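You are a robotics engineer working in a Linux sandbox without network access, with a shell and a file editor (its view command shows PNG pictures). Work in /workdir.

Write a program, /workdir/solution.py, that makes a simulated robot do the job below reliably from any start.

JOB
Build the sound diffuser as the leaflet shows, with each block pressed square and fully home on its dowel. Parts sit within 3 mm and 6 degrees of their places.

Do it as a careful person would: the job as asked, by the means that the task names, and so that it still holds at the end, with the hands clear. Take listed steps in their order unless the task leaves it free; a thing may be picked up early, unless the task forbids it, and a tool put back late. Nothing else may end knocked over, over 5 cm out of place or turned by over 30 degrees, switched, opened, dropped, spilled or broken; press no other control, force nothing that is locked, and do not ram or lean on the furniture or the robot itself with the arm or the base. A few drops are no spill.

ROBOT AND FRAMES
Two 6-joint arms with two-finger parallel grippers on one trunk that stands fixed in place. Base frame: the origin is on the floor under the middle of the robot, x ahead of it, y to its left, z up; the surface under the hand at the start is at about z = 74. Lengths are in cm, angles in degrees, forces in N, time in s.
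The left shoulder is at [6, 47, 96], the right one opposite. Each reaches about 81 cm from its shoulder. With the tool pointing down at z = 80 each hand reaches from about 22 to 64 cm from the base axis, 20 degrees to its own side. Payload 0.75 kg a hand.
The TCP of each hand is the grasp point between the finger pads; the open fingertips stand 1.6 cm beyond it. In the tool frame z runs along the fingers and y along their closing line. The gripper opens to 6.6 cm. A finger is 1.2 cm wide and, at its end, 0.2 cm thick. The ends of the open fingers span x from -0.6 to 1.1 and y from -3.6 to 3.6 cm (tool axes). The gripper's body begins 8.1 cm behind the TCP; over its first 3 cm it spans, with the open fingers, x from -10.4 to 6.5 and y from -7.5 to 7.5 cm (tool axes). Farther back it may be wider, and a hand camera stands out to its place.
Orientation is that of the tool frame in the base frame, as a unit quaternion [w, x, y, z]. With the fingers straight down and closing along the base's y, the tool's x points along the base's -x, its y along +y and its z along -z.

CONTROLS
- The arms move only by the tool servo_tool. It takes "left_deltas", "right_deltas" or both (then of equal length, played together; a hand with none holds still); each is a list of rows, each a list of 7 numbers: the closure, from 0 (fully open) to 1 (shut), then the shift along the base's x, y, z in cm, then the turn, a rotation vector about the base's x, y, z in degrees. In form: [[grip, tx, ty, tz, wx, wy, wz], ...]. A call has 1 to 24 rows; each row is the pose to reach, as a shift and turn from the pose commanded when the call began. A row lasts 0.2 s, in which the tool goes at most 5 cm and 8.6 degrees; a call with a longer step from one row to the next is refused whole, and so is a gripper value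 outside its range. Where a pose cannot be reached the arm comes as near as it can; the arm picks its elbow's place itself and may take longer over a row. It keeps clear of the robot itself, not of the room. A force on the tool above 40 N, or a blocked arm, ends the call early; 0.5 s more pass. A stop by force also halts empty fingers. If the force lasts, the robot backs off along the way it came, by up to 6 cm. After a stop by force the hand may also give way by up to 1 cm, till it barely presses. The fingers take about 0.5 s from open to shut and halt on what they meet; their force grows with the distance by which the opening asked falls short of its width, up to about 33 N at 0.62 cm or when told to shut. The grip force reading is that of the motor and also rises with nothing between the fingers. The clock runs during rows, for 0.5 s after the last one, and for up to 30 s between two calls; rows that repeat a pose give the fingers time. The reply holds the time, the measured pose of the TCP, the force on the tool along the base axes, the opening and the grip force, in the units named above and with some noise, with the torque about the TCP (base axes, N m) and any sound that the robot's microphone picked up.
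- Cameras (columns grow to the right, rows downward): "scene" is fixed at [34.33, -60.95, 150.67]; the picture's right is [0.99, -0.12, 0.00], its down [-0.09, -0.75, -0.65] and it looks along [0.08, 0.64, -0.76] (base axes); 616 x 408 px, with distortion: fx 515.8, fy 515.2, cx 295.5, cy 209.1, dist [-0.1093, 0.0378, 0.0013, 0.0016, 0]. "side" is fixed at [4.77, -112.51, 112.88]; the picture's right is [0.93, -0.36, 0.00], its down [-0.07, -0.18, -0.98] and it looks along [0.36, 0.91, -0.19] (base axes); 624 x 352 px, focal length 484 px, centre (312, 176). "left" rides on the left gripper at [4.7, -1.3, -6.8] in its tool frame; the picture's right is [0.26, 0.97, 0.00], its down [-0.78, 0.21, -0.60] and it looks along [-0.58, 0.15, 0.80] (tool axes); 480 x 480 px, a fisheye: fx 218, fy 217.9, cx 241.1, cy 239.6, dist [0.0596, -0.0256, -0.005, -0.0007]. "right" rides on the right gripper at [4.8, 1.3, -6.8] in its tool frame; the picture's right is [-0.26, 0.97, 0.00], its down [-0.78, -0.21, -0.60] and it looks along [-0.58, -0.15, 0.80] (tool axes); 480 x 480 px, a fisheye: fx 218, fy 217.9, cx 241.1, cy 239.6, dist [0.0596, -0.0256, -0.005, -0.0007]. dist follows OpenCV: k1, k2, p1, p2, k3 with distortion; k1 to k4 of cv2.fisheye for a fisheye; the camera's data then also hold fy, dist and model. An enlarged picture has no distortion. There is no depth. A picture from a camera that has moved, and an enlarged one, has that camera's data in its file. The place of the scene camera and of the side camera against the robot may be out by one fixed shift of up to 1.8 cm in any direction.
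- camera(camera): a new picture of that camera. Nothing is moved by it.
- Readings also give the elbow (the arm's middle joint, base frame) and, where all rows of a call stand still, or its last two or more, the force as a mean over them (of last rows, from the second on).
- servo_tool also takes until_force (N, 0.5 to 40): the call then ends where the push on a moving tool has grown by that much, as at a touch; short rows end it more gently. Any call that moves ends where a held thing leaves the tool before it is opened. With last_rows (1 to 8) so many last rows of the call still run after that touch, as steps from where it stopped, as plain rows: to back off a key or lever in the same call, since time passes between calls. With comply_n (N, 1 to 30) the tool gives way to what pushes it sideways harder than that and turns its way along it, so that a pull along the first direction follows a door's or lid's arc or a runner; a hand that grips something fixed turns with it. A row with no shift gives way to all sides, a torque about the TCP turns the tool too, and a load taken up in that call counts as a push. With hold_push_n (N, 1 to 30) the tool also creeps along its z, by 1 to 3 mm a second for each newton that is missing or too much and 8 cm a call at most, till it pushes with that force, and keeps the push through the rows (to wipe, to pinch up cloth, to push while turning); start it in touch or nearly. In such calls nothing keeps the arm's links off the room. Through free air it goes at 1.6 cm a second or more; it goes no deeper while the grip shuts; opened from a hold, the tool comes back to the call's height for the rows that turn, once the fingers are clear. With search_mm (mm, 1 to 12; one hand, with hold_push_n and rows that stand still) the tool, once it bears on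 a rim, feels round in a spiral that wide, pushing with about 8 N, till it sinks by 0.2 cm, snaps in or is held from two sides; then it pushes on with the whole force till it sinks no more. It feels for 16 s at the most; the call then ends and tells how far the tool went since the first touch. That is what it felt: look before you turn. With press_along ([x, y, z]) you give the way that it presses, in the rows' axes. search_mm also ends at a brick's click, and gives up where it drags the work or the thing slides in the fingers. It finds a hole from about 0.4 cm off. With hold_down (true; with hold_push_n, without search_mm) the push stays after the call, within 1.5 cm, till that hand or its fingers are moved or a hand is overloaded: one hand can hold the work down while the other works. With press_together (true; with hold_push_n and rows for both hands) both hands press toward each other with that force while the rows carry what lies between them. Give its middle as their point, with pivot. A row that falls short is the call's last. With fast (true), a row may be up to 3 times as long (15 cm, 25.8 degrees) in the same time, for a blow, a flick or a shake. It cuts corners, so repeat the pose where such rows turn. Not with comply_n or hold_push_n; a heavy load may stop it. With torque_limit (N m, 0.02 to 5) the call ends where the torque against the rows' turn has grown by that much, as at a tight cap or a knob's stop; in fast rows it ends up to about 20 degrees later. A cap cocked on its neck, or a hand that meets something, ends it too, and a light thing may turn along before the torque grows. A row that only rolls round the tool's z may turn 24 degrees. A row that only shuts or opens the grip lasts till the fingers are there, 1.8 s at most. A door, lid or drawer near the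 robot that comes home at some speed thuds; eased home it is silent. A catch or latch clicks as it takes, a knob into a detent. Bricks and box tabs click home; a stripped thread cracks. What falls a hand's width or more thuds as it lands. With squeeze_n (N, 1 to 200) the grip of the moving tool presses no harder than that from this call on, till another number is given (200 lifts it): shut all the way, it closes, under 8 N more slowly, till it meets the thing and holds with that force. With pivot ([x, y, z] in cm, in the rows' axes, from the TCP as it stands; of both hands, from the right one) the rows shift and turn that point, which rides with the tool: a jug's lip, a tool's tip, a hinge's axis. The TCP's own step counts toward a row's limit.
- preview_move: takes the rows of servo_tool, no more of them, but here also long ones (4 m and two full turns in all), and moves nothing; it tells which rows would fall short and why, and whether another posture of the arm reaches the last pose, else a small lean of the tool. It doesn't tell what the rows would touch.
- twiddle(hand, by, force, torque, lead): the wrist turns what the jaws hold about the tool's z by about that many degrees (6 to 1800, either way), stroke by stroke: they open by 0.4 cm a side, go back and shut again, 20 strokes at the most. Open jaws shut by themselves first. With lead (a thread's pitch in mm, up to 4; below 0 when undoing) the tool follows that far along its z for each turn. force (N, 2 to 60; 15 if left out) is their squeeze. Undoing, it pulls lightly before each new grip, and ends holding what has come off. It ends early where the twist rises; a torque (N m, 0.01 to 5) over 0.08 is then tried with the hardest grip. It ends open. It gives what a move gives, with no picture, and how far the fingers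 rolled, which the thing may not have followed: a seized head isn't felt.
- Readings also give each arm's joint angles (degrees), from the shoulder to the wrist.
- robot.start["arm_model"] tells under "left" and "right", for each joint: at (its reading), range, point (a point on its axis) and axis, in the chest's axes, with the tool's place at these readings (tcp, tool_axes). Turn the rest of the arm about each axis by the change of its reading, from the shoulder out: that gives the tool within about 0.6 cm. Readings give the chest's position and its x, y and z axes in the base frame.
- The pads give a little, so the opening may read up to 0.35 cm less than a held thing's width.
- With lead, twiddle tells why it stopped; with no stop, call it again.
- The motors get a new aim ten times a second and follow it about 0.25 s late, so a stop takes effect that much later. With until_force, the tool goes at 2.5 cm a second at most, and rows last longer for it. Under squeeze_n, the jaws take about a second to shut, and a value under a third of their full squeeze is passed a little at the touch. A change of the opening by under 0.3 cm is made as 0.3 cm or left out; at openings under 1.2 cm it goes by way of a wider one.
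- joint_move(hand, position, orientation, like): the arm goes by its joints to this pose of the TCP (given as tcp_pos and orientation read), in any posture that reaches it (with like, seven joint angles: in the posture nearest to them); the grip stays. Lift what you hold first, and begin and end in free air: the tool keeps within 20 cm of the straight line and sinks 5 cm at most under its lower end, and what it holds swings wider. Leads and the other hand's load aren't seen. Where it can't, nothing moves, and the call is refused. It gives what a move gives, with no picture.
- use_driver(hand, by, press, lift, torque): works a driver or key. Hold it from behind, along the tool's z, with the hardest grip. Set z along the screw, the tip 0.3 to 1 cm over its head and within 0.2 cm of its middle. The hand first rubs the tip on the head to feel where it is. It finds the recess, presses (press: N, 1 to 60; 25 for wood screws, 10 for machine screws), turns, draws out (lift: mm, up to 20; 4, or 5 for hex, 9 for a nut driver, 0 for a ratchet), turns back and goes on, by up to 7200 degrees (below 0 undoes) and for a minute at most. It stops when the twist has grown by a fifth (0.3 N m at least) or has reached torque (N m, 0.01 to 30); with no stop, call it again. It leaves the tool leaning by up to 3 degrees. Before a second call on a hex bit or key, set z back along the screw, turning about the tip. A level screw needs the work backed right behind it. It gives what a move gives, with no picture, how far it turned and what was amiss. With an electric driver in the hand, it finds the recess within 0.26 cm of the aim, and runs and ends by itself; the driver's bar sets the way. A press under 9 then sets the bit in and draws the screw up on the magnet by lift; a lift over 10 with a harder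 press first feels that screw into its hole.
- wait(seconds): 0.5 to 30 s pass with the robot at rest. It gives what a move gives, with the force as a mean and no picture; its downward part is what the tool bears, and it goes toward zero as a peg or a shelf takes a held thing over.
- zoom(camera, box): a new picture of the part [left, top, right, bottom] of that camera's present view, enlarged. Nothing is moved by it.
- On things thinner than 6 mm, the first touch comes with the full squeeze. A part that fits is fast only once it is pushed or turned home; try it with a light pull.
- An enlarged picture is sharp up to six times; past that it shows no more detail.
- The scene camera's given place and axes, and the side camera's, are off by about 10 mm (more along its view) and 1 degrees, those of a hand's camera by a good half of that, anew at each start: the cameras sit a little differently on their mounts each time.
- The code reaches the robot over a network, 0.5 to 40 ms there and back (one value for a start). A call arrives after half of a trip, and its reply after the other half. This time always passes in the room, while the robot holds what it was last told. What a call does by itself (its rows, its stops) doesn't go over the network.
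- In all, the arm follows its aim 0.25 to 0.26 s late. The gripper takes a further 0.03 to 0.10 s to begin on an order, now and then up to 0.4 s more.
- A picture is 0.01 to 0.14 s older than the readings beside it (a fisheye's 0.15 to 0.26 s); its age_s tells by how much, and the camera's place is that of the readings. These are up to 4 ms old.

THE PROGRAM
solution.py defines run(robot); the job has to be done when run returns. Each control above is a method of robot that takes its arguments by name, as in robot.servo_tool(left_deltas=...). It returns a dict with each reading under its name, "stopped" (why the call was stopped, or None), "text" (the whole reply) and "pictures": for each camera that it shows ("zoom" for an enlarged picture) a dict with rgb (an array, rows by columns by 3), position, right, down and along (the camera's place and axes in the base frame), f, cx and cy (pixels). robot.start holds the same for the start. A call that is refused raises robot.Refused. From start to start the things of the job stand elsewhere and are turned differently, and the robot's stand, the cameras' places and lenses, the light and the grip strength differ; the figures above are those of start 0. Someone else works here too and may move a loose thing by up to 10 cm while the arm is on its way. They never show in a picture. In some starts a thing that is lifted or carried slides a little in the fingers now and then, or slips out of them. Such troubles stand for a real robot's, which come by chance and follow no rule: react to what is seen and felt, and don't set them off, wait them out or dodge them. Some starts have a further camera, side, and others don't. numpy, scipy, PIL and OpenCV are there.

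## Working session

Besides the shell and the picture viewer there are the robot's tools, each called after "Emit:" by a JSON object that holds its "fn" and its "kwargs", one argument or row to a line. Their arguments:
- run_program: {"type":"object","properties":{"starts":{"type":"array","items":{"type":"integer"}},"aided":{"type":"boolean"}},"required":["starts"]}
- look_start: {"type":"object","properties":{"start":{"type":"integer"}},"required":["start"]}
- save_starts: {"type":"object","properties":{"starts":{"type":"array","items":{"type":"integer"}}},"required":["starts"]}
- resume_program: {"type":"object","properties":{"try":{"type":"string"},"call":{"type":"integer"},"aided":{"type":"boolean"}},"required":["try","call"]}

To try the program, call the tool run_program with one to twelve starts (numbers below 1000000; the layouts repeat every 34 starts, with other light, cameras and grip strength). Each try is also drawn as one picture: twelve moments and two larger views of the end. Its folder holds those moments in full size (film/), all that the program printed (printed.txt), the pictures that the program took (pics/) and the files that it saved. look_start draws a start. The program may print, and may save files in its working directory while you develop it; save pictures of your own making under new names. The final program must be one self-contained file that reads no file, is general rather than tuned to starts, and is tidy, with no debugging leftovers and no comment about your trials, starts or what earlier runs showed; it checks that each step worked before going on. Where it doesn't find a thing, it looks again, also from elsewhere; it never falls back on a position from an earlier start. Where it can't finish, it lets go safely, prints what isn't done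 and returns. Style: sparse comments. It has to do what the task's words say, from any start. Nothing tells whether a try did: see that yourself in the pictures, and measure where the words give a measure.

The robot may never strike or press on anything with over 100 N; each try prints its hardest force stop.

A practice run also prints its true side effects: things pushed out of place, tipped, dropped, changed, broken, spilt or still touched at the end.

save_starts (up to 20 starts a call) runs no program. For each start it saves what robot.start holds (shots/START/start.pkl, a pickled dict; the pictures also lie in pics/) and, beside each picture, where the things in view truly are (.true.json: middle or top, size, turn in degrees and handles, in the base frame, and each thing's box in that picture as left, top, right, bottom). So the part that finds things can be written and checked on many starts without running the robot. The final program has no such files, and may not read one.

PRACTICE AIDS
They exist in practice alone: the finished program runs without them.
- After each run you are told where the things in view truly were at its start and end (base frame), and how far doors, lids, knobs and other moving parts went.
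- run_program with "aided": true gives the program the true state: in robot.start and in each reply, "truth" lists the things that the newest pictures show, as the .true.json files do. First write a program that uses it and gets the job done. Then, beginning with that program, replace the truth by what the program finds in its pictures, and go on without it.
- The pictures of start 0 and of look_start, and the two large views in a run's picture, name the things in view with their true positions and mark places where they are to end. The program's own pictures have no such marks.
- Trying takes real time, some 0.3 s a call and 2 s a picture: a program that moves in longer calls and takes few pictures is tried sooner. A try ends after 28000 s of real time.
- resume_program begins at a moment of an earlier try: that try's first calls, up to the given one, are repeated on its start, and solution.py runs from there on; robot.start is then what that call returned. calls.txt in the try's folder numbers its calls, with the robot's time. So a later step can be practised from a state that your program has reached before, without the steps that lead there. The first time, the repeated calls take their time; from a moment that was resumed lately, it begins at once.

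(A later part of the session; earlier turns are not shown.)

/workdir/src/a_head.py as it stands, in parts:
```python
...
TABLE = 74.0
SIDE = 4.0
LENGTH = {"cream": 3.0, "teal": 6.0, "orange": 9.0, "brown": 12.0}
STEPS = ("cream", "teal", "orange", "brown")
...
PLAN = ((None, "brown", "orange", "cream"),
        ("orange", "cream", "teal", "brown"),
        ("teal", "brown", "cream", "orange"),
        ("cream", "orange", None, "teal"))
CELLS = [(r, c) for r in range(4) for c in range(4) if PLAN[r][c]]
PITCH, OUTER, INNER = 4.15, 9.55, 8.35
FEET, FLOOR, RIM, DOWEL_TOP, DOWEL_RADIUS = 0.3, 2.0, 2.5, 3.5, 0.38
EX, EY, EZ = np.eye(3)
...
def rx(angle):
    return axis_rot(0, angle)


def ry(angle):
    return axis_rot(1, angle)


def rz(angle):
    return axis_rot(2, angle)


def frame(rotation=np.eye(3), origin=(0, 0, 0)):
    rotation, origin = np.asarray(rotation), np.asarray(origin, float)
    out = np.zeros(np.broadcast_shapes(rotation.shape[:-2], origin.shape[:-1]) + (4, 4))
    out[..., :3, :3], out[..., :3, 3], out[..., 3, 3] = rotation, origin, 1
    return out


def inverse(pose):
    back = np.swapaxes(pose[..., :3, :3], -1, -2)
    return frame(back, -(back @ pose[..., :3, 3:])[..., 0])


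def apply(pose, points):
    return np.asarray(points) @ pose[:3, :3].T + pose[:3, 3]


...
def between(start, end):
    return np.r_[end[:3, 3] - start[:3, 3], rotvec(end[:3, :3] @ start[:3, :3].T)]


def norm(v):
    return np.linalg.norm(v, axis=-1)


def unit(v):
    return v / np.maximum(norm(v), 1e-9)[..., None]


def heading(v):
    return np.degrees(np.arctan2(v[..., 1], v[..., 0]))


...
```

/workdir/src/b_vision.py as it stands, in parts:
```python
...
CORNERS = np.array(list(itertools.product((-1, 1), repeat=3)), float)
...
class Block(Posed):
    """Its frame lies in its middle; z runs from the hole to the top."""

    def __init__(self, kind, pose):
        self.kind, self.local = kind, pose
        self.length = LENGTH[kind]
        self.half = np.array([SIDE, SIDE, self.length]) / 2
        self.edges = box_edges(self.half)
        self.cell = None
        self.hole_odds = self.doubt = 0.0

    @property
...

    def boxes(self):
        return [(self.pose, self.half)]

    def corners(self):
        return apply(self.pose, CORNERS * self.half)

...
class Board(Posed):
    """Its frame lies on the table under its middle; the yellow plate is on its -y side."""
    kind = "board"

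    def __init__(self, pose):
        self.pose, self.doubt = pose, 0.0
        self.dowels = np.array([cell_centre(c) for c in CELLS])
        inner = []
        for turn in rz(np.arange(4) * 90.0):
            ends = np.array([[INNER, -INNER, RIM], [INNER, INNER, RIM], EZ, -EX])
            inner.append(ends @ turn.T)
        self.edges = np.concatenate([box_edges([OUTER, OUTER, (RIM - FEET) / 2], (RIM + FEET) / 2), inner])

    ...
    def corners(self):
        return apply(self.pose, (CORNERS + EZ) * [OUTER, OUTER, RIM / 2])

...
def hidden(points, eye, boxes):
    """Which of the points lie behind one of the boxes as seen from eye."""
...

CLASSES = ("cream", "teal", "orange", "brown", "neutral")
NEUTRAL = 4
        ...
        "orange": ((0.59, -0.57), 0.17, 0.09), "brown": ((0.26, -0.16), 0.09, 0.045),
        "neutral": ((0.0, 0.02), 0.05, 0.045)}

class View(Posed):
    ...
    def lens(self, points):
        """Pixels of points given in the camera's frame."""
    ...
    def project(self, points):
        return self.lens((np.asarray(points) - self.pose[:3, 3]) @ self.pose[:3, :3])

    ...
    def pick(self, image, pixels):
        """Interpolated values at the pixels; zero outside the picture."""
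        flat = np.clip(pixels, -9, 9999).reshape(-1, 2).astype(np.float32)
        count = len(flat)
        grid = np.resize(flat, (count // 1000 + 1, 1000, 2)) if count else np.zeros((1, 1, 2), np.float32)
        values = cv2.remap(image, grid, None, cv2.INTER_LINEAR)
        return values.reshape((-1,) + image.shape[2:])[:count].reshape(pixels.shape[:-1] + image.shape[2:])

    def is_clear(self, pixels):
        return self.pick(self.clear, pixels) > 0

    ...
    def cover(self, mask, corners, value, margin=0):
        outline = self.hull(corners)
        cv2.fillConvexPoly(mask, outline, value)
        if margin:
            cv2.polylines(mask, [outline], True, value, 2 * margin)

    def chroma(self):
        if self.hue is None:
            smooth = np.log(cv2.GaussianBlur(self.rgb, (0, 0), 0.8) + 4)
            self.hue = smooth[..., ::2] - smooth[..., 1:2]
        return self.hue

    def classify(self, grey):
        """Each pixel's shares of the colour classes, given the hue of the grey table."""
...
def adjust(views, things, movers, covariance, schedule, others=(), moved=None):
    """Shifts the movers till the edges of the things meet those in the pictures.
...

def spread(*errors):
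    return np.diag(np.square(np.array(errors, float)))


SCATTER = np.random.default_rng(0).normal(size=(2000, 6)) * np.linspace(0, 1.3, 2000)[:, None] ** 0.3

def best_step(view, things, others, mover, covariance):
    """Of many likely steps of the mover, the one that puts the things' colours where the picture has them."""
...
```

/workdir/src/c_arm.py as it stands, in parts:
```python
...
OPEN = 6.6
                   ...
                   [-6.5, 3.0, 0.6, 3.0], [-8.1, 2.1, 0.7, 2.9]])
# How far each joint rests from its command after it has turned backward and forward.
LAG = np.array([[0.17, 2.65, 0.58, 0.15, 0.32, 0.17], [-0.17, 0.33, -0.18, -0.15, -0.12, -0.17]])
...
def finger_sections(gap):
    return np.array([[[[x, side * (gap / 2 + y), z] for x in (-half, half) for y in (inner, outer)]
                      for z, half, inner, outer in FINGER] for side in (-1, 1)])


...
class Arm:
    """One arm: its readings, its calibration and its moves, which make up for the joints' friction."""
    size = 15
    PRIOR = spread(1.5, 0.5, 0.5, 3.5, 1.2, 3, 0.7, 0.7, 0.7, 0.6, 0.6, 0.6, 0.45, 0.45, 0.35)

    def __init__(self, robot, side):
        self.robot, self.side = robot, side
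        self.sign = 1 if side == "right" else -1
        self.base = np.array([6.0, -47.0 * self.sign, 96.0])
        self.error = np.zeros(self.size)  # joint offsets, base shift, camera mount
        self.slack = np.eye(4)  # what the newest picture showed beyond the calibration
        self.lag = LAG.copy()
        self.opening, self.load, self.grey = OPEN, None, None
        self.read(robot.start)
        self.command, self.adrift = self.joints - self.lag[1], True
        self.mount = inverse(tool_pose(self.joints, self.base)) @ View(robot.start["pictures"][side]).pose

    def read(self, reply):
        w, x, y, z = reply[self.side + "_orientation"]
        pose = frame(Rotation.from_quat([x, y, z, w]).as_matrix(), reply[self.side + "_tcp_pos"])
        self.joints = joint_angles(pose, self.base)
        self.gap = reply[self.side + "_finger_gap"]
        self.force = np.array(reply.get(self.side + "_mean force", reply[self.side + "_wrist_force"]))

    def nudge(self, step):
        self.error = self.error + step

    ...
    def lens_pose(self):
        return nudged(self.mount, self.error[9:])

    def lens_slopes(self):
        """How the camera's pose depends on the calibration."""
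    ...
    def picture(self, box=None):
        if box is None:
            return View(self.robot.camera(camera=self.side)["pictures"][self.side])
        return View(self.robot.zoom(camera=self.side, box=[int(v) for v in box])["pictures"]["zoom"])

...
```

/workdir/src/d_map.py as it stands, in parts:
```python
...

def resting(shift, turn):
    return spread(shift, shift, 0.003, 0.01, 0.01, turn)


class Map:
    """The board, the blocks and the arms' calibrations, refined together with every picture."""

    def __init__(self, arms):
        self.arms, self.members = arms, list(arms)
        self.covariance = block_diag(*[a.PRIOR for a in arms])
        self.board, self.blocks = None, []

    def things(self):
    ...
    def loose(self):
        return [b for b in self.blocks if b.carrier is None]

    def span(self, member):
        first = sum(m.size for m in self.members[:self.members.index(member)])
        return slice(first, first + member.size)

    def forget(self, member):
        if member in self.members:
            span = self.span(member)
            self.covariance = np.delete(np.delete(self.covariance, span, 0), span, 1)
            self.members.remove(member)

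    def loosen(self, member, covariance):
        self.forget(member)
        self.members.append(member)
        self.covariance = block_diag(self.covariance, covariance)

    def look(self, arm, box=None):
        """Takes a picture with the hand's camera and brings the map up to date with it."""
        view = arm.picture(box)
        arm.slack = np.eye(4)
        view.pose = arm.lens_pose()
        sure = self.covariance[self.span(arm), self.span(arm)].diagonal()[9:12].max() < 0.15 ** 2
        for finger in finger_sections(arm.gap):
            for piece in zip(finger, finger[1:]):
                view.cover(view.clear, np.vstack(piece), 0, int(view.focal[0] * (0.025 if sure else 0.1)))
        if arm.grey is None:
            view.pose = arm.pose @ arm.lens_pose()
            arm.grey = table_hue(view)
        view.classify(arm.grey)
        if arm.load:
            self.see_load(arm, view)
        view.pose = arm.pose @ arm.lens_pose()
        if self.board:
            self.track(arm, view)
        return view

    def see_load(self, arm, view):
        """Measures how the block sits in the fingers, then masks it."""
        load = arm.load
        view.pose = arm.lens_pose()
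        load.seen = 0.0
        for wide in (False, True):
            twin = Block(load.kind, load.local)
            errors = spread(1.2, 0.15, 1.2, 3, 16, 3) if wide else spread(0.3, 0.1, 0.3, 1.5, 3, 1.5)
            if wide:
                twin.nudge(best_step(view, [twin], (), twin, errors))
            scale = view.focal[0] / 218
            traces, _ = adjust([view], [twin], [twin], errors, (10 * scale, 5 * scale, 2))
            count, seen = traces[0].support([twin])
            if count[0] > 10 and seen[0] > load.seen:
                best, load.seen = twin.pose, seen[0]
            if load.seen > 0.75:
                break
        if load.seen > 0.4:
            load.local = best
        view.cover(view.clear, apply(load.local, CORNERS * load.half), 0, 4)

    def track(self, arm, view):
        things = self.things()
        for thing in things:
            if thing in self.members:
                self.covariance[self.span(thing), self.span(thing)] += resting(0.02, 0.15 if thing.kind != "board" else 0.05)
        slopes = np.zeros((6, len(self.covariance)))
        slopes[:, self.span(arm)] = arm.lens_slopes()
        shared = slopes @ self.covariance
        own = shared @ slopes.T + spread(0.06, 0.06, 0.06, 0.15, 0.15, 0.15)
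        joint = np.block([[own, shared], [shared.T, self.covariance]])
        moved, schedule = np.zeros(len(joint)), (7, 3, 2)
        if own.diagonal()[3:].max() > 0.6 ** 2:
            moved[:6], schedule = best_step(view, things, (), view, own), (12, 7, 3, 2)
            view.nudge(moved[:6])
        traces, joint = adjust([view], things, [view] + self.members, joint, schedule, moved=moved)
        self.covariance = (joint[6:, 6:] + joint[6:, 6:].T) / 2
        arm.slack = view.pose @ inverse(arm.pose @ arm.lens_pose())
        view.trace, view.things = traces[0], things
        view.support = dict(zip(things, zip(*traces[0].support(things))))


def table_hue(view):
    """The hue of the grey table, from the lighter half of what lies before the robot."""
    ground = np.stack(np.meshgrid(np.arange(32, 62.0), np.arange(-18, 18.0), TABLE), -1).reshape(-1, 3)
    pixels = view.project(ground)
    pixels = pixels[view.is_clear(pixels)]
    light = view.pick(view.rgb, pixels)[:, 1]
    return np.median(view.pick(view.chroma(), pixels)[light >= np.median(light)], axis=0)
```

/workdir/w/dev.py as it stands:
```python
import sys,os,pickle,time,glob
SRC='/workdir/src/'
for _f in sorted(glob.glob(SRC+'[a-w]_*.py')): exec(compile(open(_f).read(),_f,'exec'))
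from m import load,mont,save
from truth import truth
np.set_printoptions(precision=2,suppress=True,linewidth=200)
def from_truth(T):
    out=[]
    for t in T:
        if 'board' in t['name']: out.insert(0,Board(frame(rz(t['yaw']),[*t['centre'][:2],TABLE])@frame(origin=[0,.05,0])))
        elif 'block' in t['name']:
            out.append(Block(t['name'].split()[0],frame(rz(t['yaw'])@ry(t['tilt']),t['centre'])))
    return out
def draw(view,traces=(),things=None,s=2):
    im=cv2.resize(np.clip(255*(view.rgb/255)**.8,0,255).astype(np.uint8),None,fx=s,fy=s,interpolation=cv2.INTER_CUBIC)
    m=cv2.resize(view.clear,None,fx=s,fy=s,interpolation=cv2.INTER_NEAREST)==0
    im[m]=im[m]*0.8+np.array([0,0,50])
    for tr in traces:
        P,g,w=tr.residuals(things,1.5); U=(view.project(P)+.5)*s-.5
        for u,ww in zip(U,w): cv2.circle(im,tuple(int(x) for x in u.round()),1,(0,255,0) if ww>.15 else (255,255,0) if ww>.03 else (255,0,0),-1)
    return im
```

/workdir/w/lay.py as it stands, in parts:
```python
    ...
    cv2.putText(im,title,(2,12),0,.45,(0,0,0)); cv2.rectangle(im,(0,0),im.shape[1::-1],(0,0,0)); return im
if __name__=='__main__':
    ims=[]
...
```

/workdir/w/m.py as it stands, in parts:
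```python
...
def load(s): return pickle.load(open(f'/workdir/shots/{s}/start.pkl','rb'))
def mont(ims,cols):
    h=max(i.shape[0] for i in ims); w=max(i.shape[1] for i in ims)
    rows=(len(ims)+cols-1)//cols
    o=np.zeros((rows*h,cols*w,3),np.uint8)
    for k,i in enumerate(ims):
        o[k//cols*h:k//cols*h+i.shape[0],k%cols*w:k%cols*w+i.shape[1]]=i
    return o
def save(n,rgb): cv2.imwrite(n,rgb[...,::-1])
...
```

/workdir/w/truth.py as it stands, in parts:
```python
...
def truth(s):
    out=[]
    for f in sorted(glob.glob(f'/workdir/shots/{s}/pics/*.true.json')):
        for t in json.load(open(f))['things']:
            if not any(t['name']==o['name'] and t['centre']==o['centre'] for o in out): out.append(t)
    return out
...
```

View /workdir/w/a.png

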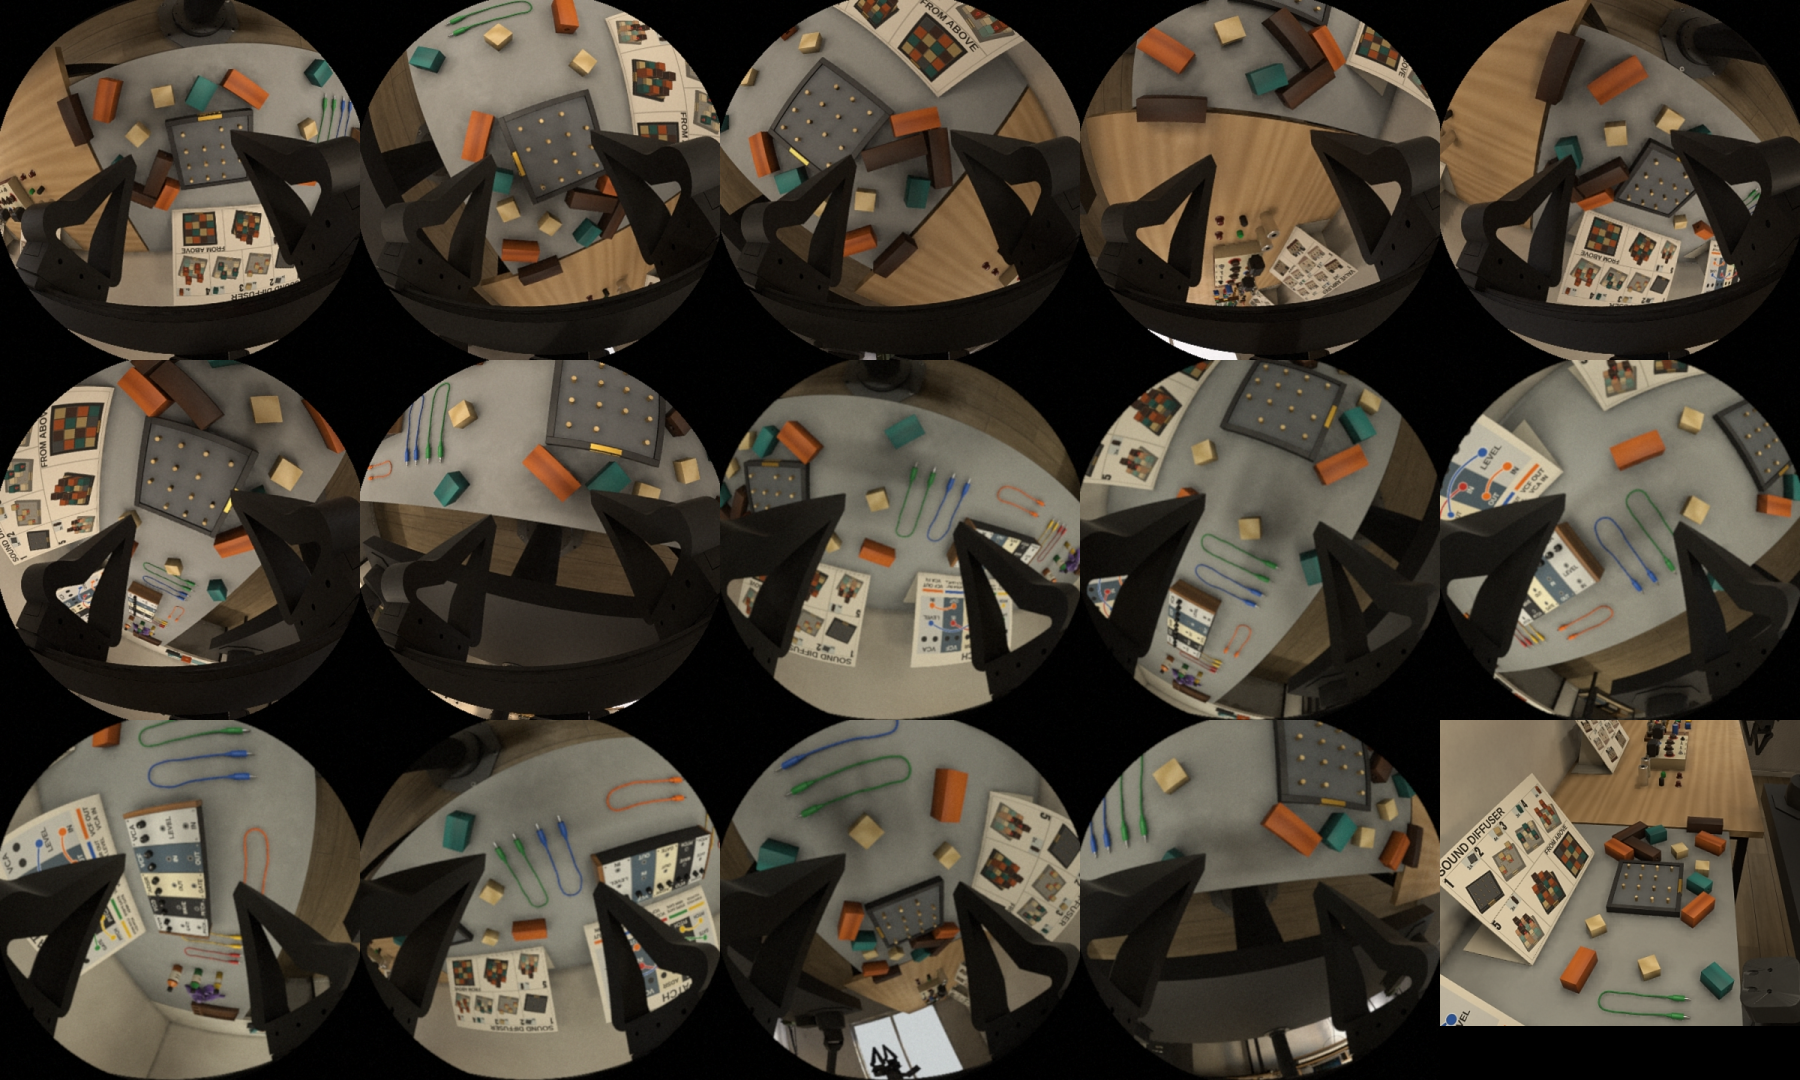

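```bash
cd /workdir/src; python - <<'E'
s=open('b_vision.py').read()
s=s.replace('''CLASSES = ("cream", "teal", "orange", "brown", "neutral")''','''CLASSES = ("cream", "teal", "orange", "brown", "neutral", "wood")''')
s=s.replace('''        "neutral": ((0.0, 0.02), 0.05, 0.045)}''','''        "neutral": ((0.0, 0.02), 0.05, 0.045), "wood": ((0.195, -0.27), 0.05, 0.025)}''')
s=s.replace("self.hole_odds = self.doubt = 0.0","self.hole_odds = self.trust = 0.0")
s=s.replace("self.pose, self.doubt = pose, 0.0","self.pose, self.trust = pose, 0.0")
s=s.replace('''    def boxes(self):
        return [(self.pose, self.half)]
''','''    def weigh_hole(self, odds):
        """Adds evidence that the hole is where the frame has it, and turns the frame round if need be."""
        self.hole_odds = np.clip(self.hole_odds + odds, -8, 8)
        if self.hole_odds < 0:
            self.local, self.hole_odds = self.local @ frame(rx(180)), -self.hole_odds

    def boxes(self):
        return [(self.pose, self.half)]
''')
s+='''

def fit(view, thing, others, covariance, reach=8):
    """Fits one thing to a picture; returns the share of its outline that is borne out."""
    traces, _ = adjust([view], [thing], [thing], covariance, (reach, reach / 2, 2), others)
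    count, support = traces[0].support([thing])
    return support[0] * min(1.0, count[0] / 15)


def resting(shift, turn):
    return spread(shift, shift, 0.003, 0.01, 0.01, turn)


# ---------------------------------------------------------------- finding things

def ground(step, height=TABLE):
    """A grid over the part of the table that the arms can reach."""
    x, y = np.meshgrid(np.arange(24, 80, step), np.arange(-60, 60, step), indexing="ij")
    return np.stack([x, y, np.full_like(x, height, float)], -1)


def find_board(view, riders=()):
    """The board's pose, from its dark frame and its yellow plate, or None."""
    step, points = 0.7, ground(0.7, TABLE + RIM - 0.5)
    pixels = view.project(points)
    clear = np.float32(view.is_clear(pixels))
    light = np.log(view.pick(cv2.blur(view.rgb[..., 1], (3, 3)), pixels) + 5)
    neutral = view.pick(view.shares[NEUTRAL], pixels)
    padded = [np.pad(a, 24) for a in (clear, light, neutral)]

    def beside(offset):
        i, j = 24 + np.round(offset[:2] / step).astype(int)
        return [a[i:i + clear.shape[0], j:j + clear.shape[1]] for a in padded]

    guesses = []
    for yaw in range(0, 90, 4):
        gain, seen = np.zeros((2,) + clear.shape)
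        for turn, along in itertools.product(rz(yaw + 90.0 * np.arange(4)), np.linspace(-8, 8, 7)):
            inner, outer = beside(turn @ [OUTER - 0.9, along, 0]), beside(turn @ [OUTER + 1.6, along, 0])
            gain += inner[0] * outer[0] * inner[2] * np.clip(outer[1] - inner[1], -0.3, 0.6)
            seen += inner[0] * outer[0]
        score = gain / (seen + 8)
        guesses.append((score.max(), yaw, points.reshape(-1, 3)[score.argmax()]))
    best, found = 0.45, None
    for _, yaw, point in sorted(guesses, key=lambda g: -g[0])[:3]:
        for turn in rz(yaw + 90.0 * np.arange(4)):
            board = Board(frame(turn, [*point[:2], TABLE]))
            twins = [Block(b.kind, b.local) for b in riders]
            for twin in twins:
                twin.carrier = board
            things = [board] + twins
            traces, _ = adjust([view], things, [board], spread(1, 1, 1, 2, 2, 4), (12, 7, 4, 2))
            count, support = traces[0].support(things)
            plate = view.project(apply(board.pose, [[x, -8.95, RIM] for x in np.linspace(-1.5, 1.5, 5)]))
            hue = view.pick(view.chroma(), plate)
            yellow = np.mean(view.is_clear(plate) * (hue[:, 1] < -0.55) * (hue[:, 0] < 0.45))
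            score = count @ support / (count.sum() + 20) + 0.3 * yellow - 0.25 * (len(riders) < 4)
            if score > best:
                best, found = score, board.pose
    return found


def outline_gain(view, kind, poses, free):
    """For each pose of a block: how well its outline parts the block's colour from the rest."""
    block, own = Block(kind, None), view.shares[CLASSES.index(kind)]
    start, end, first, second = block.edges.transpose(1, 0, 2)
    eyes = (inverse(poses) @ view.pose[:, 3])[:, None, :3] - start
    pose, edge = np.nonzero(((eyes * first).sum(-1) > 0) != ((eyes * second).sum(-1) > 0))
    along = start[edge, None] + np.array([0.14, 0.38, 0.62, 0.86])[:, None] * (end - start)[edge, None]
    outward = 0.35 * (first + second)[edge, None]
    to_view = (inverse(view.pose) @ poses)[pose]
    inner, outer = (view.lens(p @ to_view[:, :3, :3].transpose(0, 2, 1) + to_view[:, None, :3, 3])
                    for p in (along - outward, along + outward))
    weight = (view.pick(free, inner) > 0) * view.is_clear(outer) * norm(end - start)[edge, None]
    contrast = norm(np.log(view.pick(view.rgb, inner) + 10) - np.log(view.pick(view.rgb, outer) + 10))
    gain = view.pick(own, inner) * np.clip(np.maximum(1 - view.pick(own, outer), 0.8 * contrast), 0, 1)
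    seen = np.bincount(pose, weight.sum(1), len(poses))
    whole = np.bincount(pose, 4 * norm(end - start)[edge], len(poses))
    return np.bincount(pose, (gain * weight).sum(1), len(poses)) / np.maximum(seen, 0.75 * whole)


def find_blocks(view, kind, known):
    """Blocks of a kind that rest on the table and are none of the known things, each with its support."""
    free, own = view.clear.copy(), view.shares[CLASSES.index(kind)]
    for thing in known:
        if thing.kind == kind:
            view.cover(free, thing.corners(), 0)
    poses = []
    for height, turns in ((SIDE / 2, rz(np.arange(0, 180, 10)) @ ry(90)), (LENGTH[kind] / 2, rz(np.arange(0, 90, 10)))):
        middles = ground(0.7, TABLE + height).reshape(-1, 3)
        middles = middles[(norm(middles - view.pose[:3, 3]) < 55) & (view.pick(own * free, view.project(middles)) > 0.3)]
        core = view.pick(own * free, view.project(middles[:, None] + 1.1 * np.vstack([np.eye(3), -np.eye(3)]))).mean(1)
        ring = view.pick(own, view.project(middles[:, None] + 7 * rz(np.arange(0, 360, 30))[..., 0])).mean(1)
        order = np.argsort(ring - core)[:300]
        poses.append(frame(turns, middles[order[(core - ring / 2)[order] > 0.35], None]).reshape(-1, 4, 4))
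    poses, found = np.concatenate(poses), []
    if not len(poses):
        return found
    gains = outline_gain(view, kind, poses, free)
    for _ in range(10):
        if gains.max() < 0.35:
            break
        block = Block(kind, poses[gains.argmax()])
        gains[norm(poses[:, :3, 3] - block.pose[:3, 3]) < 1.5] = 0
        others = known + [b for b, _ in found]
        support = fit(view, block, others, resting(0.5, 5))
        if support > 0.55 and not any(overlap(block, other) for other in others):
            found.append((block, support))
            view.cover(free, block.corners(), 0)
            gains *= view.pick(free, view.project(poses[:, :3, 3]))
    return found


def overlap(block, other):
    points = apply(block.pose, np.vstack([CORNERS * (block.half - 0.7), np.linspace(-EZ, EZ, 7) * (block.half - 1)]))
    return any((np.abs(apply(inverse(pose), points)) < half).all(1).any() for pose, half in other.boxes())


DISC = np.stack(np.meshgrid(np.linspace(-1.5, 1.5, 25), np.linspace(-1.5, 1.5, 25)), -1)


def hole_evidence(view, block, boxes):
    """Log odds that the hole is in the block's -z end, from the end that faces the camera."""
    eye = apply(inverse(block.pose), view.pose[:3, 3])
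    end = np.sign(eye[2])
    sight = eye - end * block.half * EZ
    facing = end * unit(sight)[2]
    sharpness = facing * view.focal[0] / norm(sight)
    points = apply(block.pose, np.dstack([DISC, np.full(DISC.shape[:2], end * block.half[2])]))
    pixels, radius = view.project(points), norm(DISC)
    if facing < 0.25 or sharpness < 2.5:
        return 0.0
    shown = view.is_clear(pixels) & ~hidden(points.reshape(-1, 3), view.pose[:3, 3], boxes).reshape(radius.shape)
    ring = shown & (radius > 0.75) & (radius < 1.5)
    if not shown[radius < 0.9].all() or ring.sum() < 200:
        return 0.0
    smooth = cv2.GaussianBlur(view.rgb.sum(-1), (0, 0), max(0.3, 0.08 * sharpness))
    light = np.log(view.pick(smooth, pixels) + 15)
    terms = np.dstack([np.ones_like(radius), DISC, DISC[..., 0] * DISC[..., 1], DISC[..., 0] ** 2 - DISC[..., 1] ** 2])
    light -= terms @ np.linalg.lstsq(terms[ring], light[ring], rcond=None)[0]
    return end, sharpness, facing, np.sqrt(np.mean(light[radius < 0.5] ** 2)), light[ring].std()
'''
open('b_vision.py','w').write(s)

s=open('d_map.py').read()
s=s.replace('''def resting(shift, turn):
    return spread(shift, shift, 0.003, 0.01, 0.01, turn)


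''','')
i=s.index("    def look("); j=s.index("    def see_load")
s=s[:i]+'''    def look(self, arm, box=None):
        """Takes a picture with the hand's camera and brings the map up to date with it."""
        view = arm.picture(box)
        arm.slack = np.eye(4)
        view.pose = arm.lens_pose()
        sure = self.covariance[self.span(arm), self.span(arm)].diagonal()[9:12].max() < 0.15 ** 2
        pieces = [np.vstack(piece) for finger in finger_sections(arm.gap) for piece in zip(finger, finger[1:])]
        for piece in pieces + [BODY[0, 0] + CORNERS * BODY[0, 1]]:
            view.cover(view.clear, piece, 0, int(view.focal[0] * (0.025 if sure else 0.1)))
        if arm.grey is None:
            view.pose = arm.pose @ arm.lens_pose()
            arm.grey = table_hue(view)
        view.classify(arm.grey)
        if arm.load:
            self.see_load(arm, view)
        view.pose, view.support = arm.pose @ arm.lens_pose(), {}
        if arm.oriented or self.orient(arm, view):
            self.track(arm, view)
            arm.slack = view.pose @ inverse(arm.pose @ arm.lens_pose())
        return view

    def orient(self, arm, view):
        """Takes the first bearings of a hand's camera from the board."""
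        pose = find_board(view, self.seated())
        if pose is None:
            return False
        if self.board is None:
            self.board = Board(frame(rz(heading(pose[:3, 0])), [*pose[:2, 3], TABLE]))
            self.loosen(self.board, resting(10, 30))
        view.pose = self.board.pose @ inverse(pose) @ view.pose
        arm.oriented = True
        return True

'''+s[j:]
i=s.index("    def track("); j=s.index("def table_hue")
s=s[:i]+'''    def track(self, arm, view):
        for member in self.members:
            self.covariance[self.span(member), self.span(member)] += member.DRIFT
        expected, slopes = arm.pose @ arm.lens_pose(), arm.lens_slopes()
        own = slopes @ self.covariance[self.span(arm), self.span(arm)] @ slopes.T + JITTER
        things, schedule = self.things(), (7, 3)
        if own.diagonal()[3:].max() > 0.6 ** 2:
            schedule = (12, 7, 3)
            if np.allclose(view.pose, expected):
                view.nudge(best_step(view, things, (), view, own))
        traces, _ = adjust([view], things, [view], own, schedule, moved=between(expected, view.pose))
        self.review(view, dict(zip(things, zip(*traces[0].support(things, 2.0)))))
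        things, shared = self.things(), slopes @ self.covariance[self.span(arm)]
        joint = np.block([[own, shared], [shared.T, self.covariance]])
        moved = np.r_[between(expected, view.pose), np.zeros(len(self.covariance))]
        traces, joint = adjust([view], things, [view] + self.members, joint, (5, 2), moved=moved)
        self.covariance = (joint[6:, 6:] + joint[6:, 6:].T) / 2
        view.trace, view.things = traces[0], things
        view.support = dict(zip(things, zip(*traces[0].support(things))))
        self.judge(view)

    def review(self, view, support):
        """Looks for the blocks that are missing or not where the map has them."""
        doubtful = [b for b in self.loose() if support[b][0] > 12 and support[b][1] < 0.62]
        for kind in STEPS:
            if sum(b.kind == kind and b.trust > 1.5 and b not in doubtful for b in self.blocks) >= COUNT[kind]:
                continue
            for block, seen in find_blocks(view, kind, [t for t in self.things() if t not in doubtful]):
                rivals = [b for b in doubtful if b in self.blocks and (overlap(block, b) or overlap(b, block))]
                if any(seen < support[b][1] + 0.1 for b in rivals):
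                    continue
                for rival in rivals:
                    alike = rival.pose[:3, 2] @ block.pose[:3, 2]
                    if rival.kind == kind and abs(alike) > 0.9:
                        block.weigh_hole(np.sign(alike) * min(rival.hole_odds, 1))
                    self.drop(rival)
                self.blocks.append(block)
                self.loosen(block, resting(10, 30))

    def judge(self, view):
        """Weighs what the picture says for and against each loose block and the place of its hole."""
        boxes = [b for t in view.things for b in t.boxes()]
        for block in self.loose():
            count, seen = view.support[block]
            vote = np.interp(seen, [0.3, 0.55, 0.75], [-1.5, 0, 1]) * np.clip((count - 8) / 20, 0, 1)
            block.trust = min(block.trust + vote, 3.0)
            if block.trust < 0:
                self.drop(block)
            elif seen > 0.55:
                view.holes = getattr(view, 'holes', []) + [(block, block.pose, hole_evidence(view, block, boxes))]

    def drop(self, block):
        self.forget(block)
        self.blocks.remove(block)


'''+s[j:]
s=s.replace('''    def span(self''','''    def seated(self):
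        return [b for b in self.blocks if b.cell]

    def span(self''')
s=s.replace('''class Map:''','''JITTER = spread(0.06, 0.06, 0.06, 0.15, 0.15, 0.15)


class Map:''')
open('d_map.py','w').write(s)

s=open('b_vision.py').read()
i=s.index("def spread("); j=s.index("SCATTER =")
sp=s[i:j]; s=s[:i]+s[j:]
i=s.index("def resting("); j=s.index("# ---------------------------------------------------------------- finding")
rs=s[i:j]; s=s[:i]+s[j:]
s=s.replace('''    """Its frame lies in its middle; z runs from the hole to the top."""
''','''    """Its frame lies in its middle; z runs from the hole to the top."""
    DRIFT = resting(0.02, 0.15)
''').replace('''    kind = "board"
''','''    kind = "board"
    DRIFT = resting(0.02, 0.05)
''')
open('b_vision.py','w').write(s)
h=open('a_head.py').read()
h=h.rstrip()+"\n\n\n"+sp+rs.rstrip()+"\n"
h=h.replace("PITCH, OUTER","COUNT = {kind: sum(row.count(kind) for row in PLAN) for kind in STEPS}\nPITCH, OUTER",1)
open('a_head.py','w').write(h)
s=open('c_arm.py').read()
s=s.replace('''# How far each joint''','''# Middles and half sizes in the tool frame: rail, camera, motor, bracket and wrist.
BODY = np.array([[[0, 0, -9.6], [2.3, 7.5, 1.5]], [[5.4, 0, -7.6], [1.1, 2.4, 1]], [[0, 0, -14], [2.6, 2, 3.5]],
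                 [[-8.7, 0, -12.6], [3, 2.1, 2.2]], [[0, 0, -20], [4, 4, 4]]])
# How far each joint''')
s=s.replace('''0.45, 0.45, 0.35)
''','''0.45, 0.45, 0.35)
    DRIFT = PRIOR * 0.004 ** 2
''')
s=s.replace("self.opening, self.load, self.grey = OPEN, None, None","self.opening, self.load, self.grey, self.oriented = OPEN, None, None, False")
open('c_arm.py','w').write(s)
E
cd ../w; cat > surv.py <<'E'
from dev import *
class Fake:
    def camera(s,camera): return dict(pictures={camera:s.pic})
def replay(s,run='014',verbose=False):
    D=pickle.load(open(f'../runs/{run}_start{s}/log.pkl','rb')); R=Fake(); R.start=D['start']
    arms={h:Arm(R,h) for h in ('left','right')}; M=Map(list(arms.values())); V=[]; line=''
    for e in D['log'][:-1]:
        a=arms[e['side']]; R.pic=e['pic']; a.joints=e['joints']; a.gap=e['gap']; t0=time.time()
        v=M.look(a); V.append(v)
        n,sup=np.array(list(v.support.values()) or [[0,0]]).T
        line+=' %d/%.2f/%.1fs'%(len(M.blocks),(n*sup).sum()/max(1,n.sum()),time.time()-t0)
    if verbose: print(s,line)
    return M,V
def compare(M,T):
    D=T[0].pose@inverse(M.board.pose); out=[]
    for b in M.blocks:
        p=D@b.pose; t=min(T[1:],key=lambda t:norm(t.pose[:3,3]-p[:3,3])+9*(t.kind!=b.kind)); b.true=t
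        e=norm(t.pose[:3,3]-p[:3,3])
        if e>.3 or b.trust<1.5 or abs(t.pose[:3,2]@p[:3,2])<.99: out.append('%s%s e%.1f t%.1f'%(b.kind,p[:3,3].round(),e,b.trust))
    return between(M.board.pose,T[0].pose)[[0,1,5]],out,[(t.kind,t.pose[:3,3]) for t in T[1:] if t not in [b.true for b in M.blocks]]
if __name__=='__main__':
    H=[]
    for s in map(int,sys.argv[1:]):
        M,V=replay(s,verbose=True); print('   ',*compare(M,from_truth(truth(s))))
        save(f'a{s}.png',mont([draw(v,[v.trace] if v.support else [],getattr(v,'things',None),1) for v in V[:8]],4))
        for v in V:
            for b,p,h in getattr(v,'holes',[]):
                if h and b in M.blocks: H.append((STEPS.index(b.kind),h[0]*np.sign(p[:3,2]@b.true.pose[:3,2]),*h[1:],s))
    pickle.dump(H,open('holes%s.pkl'%sys.argv[1],'wb'))
E
(python surv.py 1 8 10 14 > o1.txt 2>&1 & python surv.py 15 24 29 31 > o2.txt 2>&1; wait); cat o1.txt o2.txt
```

```text
1  10/0.93/0.7s 13/0.92/0.4s 13/0.88/0.2s 14/0.92/0.3s 14/0.93/0.6s 14/0.91/0.7s 14/0.91/0.4s 14/0.00/0.2s 14/0.91/0.7s 14/0.96/0.5s 14/0.93/0.4s 14/0.95/0.3s 14/0.92/0.2s 14/0.92/0.1s
    [0.12 0.06 0.06] ['brown[ 58. -26.  76.] e0.1 t3.0', 'brown[ 38. -42.  76.] e0.2 t3.0', 'brown[ 63. -34.  76.] e0.1 t1.0', 'cream[65.  4. 76.] e0.6 t1.9'] []
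8  0/0.00/0.2s 6/0.92/0.6s 9/0.94/0.2s 9/0.93/0.1s 9/0.94/0.2s 11/0.93/0.8s 13/0.93/0.7s 13/0.00/0.2s 13/0.96/0.6s 14/0.95/0.4s 14/0.96/0.2s 14/0.98/0.3s 14/0.96/0.2s 14/0.89/0.3s
    [0.38 0.48 0.31] ['orange[ 50. -32.  76.] e0.1 t3.0'] []
10  10/0.91/0.8s 13/0.96/0.8s 14/0.90/0.8s 14/0.92/0.5s 14/0.98/0.4s 14/0.98/0.2s 14/0.92/0.2s 14/0.00/0.2s 14/0.90/0.6s 14/0.91/0.2s 14/0.96/0.0s 14/0.98/0.3s 14/0.93/0.2s 14/0.93/0.4s
    [-0.98 -0.34 -0.33] ['cream[34. -0. 76.] e0.5 t3.0'] []
14  10/0.98/0.6s 14/0.91/0.4s 14/0.92/0.5s 14/0.90/0.6s 14/0.92/0.5s 14/0.92/0.5s 14/0.96/0.4s 14/0.00/0.2s 14/0.31/1.1s 14/0.46/0.6s 15/0.39/0.1s 14/0.27/0.2s 12/0.37/0.3s 12/0.49/0.3s
    [-1.32  1.35 90.56] ['cream[79. -6. 75.] e20.5 t3.0', 'cream[ 73. -15.  75.] e9.0 t3.0', 'teal[72. -8. 76.] e21.3 t3.0', 'orange[ 82. -24.  76.] e17.0 t2.5', 'brown[72.  4. 76.] e10.7 t3.0', 'cream[30. -5. 75.] e5.4 t0.8', 'orange[40.  4. 76.] e11.0 t0.9', 'cream[ 69. -24.  75.] e13.4 t0.7', 'orange[ 55. -25.  76.] e2.8 t1.0', 'orange[ 74. -35.  76.] e16.6 t0.3', 'brown[ 48. -25.  76.] e4.5 t1.0', 'brown[ 63. -33.  76.] e12.5 t1.0'] [('cream', array([58.7, 20.8, 75.5])), ('teal', array([ 53.5, -20.4,  76. ])), ('teal', array([37. , 13.8, 76. ])), ('orange', array([ 37.3, -30.4,  76. ])), ('orange', array([51.6, 11.1, 76. ])), ('brown', array([ 36.6, -17.9,  76. ])), ('brown', array([40.8, -0.1, 76. ]))]
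15  7/0.85/0.5s 11/0.87/0.4s 11/0.94/0.2s 11/0.92/0.1s 11/0.93/0.3s 11/0.95/0.7s 13/0.96/0.8s 14/0.94/0.4s 14/0.97/0.2s 14/0.87/0.6s 14/0.90/0.2s 14/0.97/0.1s 14/0.95/0.5s 14/0.96/0.3s
    [-0.08 -1.02 -1.16] ['orange[ 47. -21.  76.] e0.3 t3.0', 'brown[ 62. -12.  76.] e0.3 t3.0', 'brown[ 58. -19.  76.] e0.3 t3.0'] []
24  0/0.00/0.3s 6/0.94/0.6s 8/0.94/0.5s 8/0.85/0.1s 9/0.91/0.3s 10/0.92/0.2s 12/0.89/0.3s 14/0.89/0.5s 14/0.91/0.3s 14/0.89/0.2s 14/0.95/0.4s 14/0.93/0.3s 14/0.89/0.4s 14/0.89/0.2s
    [ 0.14 -0.23 -0.36] ['cream[38.  8. 76.] e0.5 t1.5', 'cream[ 56. -12.  76.] e0.5 t3.0', 'teal[ 35. -27.  76.] e0.3 t1.9', 'brown[35. -9. 76.] e1.2 t3.0'] []
29  8/0.93/0.8s 13/0.94/0.8s 13/0.88/0.6s 14/0.96/0.7s 14/0.96/0.7s 14/0.92/0.4s 14/0.87/0.7s 14/0.00/0.2s 14/0.00/0.2s 14/0.87/0.4s 14/0.00/0.2s 14/0.79/0.2s 14/0.87/0.6s 14/0.94/0.2s
    [ 0.27 -0.15  0.08] ['orange[35. -6. 76.] e0.1 t3.0', 'brown[ 46. -42.  76.] e0.2 t3.0', 'cream[55. 10. 76.] e0.5 t3.0'] []
31  10/0.95/0.9s 13/0.92/0.4s 14/0.91/0.3s 14/0.98/0.3s 14/0.97/0.2s 14/0.92/0.3s 14/0.87/0.3s 14/0.00/0.2s 14/0.94/0.5s 14/0.92/0.6s 14/0.00/0.3s 14/0.90/0.4s 14/0.90/0.1s 14/0.93/0.2s
    [-0.26 -0.14 -0.25] ['orange[ 39. -41.  76.] e0.2 t3.0'] []
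```

```bash
cd /workdir/w; cat > t1.py <<'E'
from surv import *
for s in (1,24):
    M,V=replay(s); T=from_truth(truth(s)); compare(M,T)
    for b in M.blocks: print(s,b.kind,b.pose[:3,3],b.true.pose[:3,3],'%.1f %.1f'%(heading(b.pose[:3,2 if abs(b.pose[2,2])<.5 else 0]),heading(b.true.pose[:3,2 if abs(b.pose[2,2])<.5 else 0])),b.pose[2,2].round(2),[round(float(v.support[b][1]),1) for v in V if b in v.support and v.support[b][0]>12])
E
python t1.py
```

```text
1 cream [ 38.93 -20.19  75.5 ] [ 39.1 -20.1  75.5] 88.7 179.0 1.0 [1.0, 0.9, 1.0, 1.0]
1 cream [50.22 14.4  75.5 ] [50.3 14.4 75.5] 27.3 -153.0 1.0 [0.9, 1.0, 1.0, 1.0, 1.0, 1.0, 1.0, 1.0]
1 cream [ 46.03 -27.87  75.5 ] [ 46.2 -27.7  75.5] 31.1 31.0 1.0 [1.0, 1.0, 0.9, 0.9, 0.9, 1.0, 1.0, 1.0]
1 teal [ 39.63 -12.74  76.  ] [ 39.8 -12.7  76. ] 143.1 -37.0 -0.0 [1.0, 0.8, 1.0, 0.9, 1.0]
1 teal [35.28 16.49 76.  ] [35.4 16.5 76. ] 134.0 -46.0 -0.0 [1.0, 0.9, 1.0, 1.0]
1 orange [39.76 -3.66 76.  ] [39.9 -3.6 76. ] 52.6 53.0 -0.0 [1.0, 1.0, 0.8, 0.9, 1.0, 1.0, 1.0, 1.0, 1.0]
1 orange [ 64.61 -25.46  76.  ] [ 64.6 -25.3  76. ] 144.4 144.0 -0.0 [0.9, 0.9, 1.0, 0.9, 0.9]
1 orange [ 36.48 -32.15  76.  ] [ 36.7 -32.   76. ] 148.5 -31.0 -0.0 [1.0, 0.9, 1.0, 0.9, 0.9, 1.0]
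1 brown [ 57.51 -26.23  76.  ] [ 57.6 -26.1  76. ] 146.2 -50.0 -0.0 [1.0, 0.9, 0.9, 1.0, 0.9, 1.0]
1 brown [ 38.27 -42.09  76.  ] [ 38.5 -41.9  76. ] -0.9 22.0 0.0 [0.9, 1.0, 1.0, 0.9]
1 teal [ 54.18 -35.15  76.  ] [ 54.2 -35.   76. ] 31.8 -148.0 -0.0 [0.9, 1.0, 1.0, 0.8]
1 orange [65.56 16.7  76.  ] [65.4 16.7 76. ] 75.5 76.0 -0.0 [1.0, 1.0, 1.0, 1.0]
1 brown [ 62.44 -33.97  76.  ] [ 62.5 -33.8  76. ] 49.7 50.0 0.0 [0.9]
1 cream [64.68  4.17 76.  ] [64.9  3.9 75.5] 123.6 0.0 0.0 [0.9, 0.9, 1.0]
24 cream [36.79 19.   75.5 ] [37.1 18.8 75.5] 60.9 -119.0 1.0 [0.9, 1.0, 1.0, 1.0, 1.0, 1.0]
24 cream [ 45.31 -12.56  75.5 ] [ 45.5 -12.6  75.5] 63.3 63.0 1.0 [1.0, 0.8, 0.9, 0.9, 0.9, 0.8, 0.9, 1.0]
24 cream [38.33  7.91 76.  ] [38.5  7.9 75.5] 103.1 0.0 0.0 [0.8, 0.6, 0.5, 0.6, 1.0, 0.5]
24 orange [37.61  0.43 76.  ] [37.9  0.3 76. ] 9.5 -171.0 -0.0 [1.0, 1.0, 1.0, 0.9, 1.0, 1.0, 1.0, 0.9, 1.0]
24 orange [ 38.57 -20.17  76.  ] [ 38.8 -20.2  76. ] 118.1 -62.0 -0.0 [1.0, 0.8, 1.0, 0.9, 0.6, 0.8]
24 brown [ 46.87 -20.91  76.  ] [ 47.  -20.9  76. ] 125.8 126.0 -0.0 [0.9, 0.9, 0.9, 1.0, 1.0, 0.9, 0.8, 0.9, 0.8, 0.9]
24 cream [ 56.37 -11.82  76.  ] [ 56.6 -12.   75.5] 97.9 0.0 0.0 [0.8, 0.6, 0.7, 0.7, 0.6, 0.6]
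24 brown [ 67.21 -17.06  76.  ] [ 67.2 -17.2  76. ] 17.6 17.0 0.0 [1.0, 0.9, 1.0, 1.0, 1.0]
24 teal [ 34.58 -27.16  76.  ] [ 34.8 -27.1  76. ] 74.5 79.0 0.0 [1.0, 0.8, 1.0]
24 orange [47.8 24.3 76. ] [48. 24. 76.] 9.3 -171.0 -0.0 [0.9, 1.0, 1.0, 0.9, 0.9, 0.9, 1.0, 1.0, 0.9]
24 brown [34.72 -8.61 76.  ] [35.8 -9.4 76. ] 138.3 -42.0 0.0 [0.7, 0.6, 0.6, 0.6, 0.8, 0.7]
24 teal [68.97 24.24 76.  ] [69. 24. 76.] 79.4 80.0 -0.0 [1.0, 1.0, 1.0, 0.8, 1.0]
24 teal [35.08 28.72 77.  ] [35.4 28.4 77. ] 5.0 -85.0 1.0 [1.0, 1.0, 0.9, 1.0]
24 orange [63.27 32.2  76.  ] [63.4 31.9 76. ] -4.4 -4.0 0.0 [0.8, 0.8, 1.0, 0.6]
```

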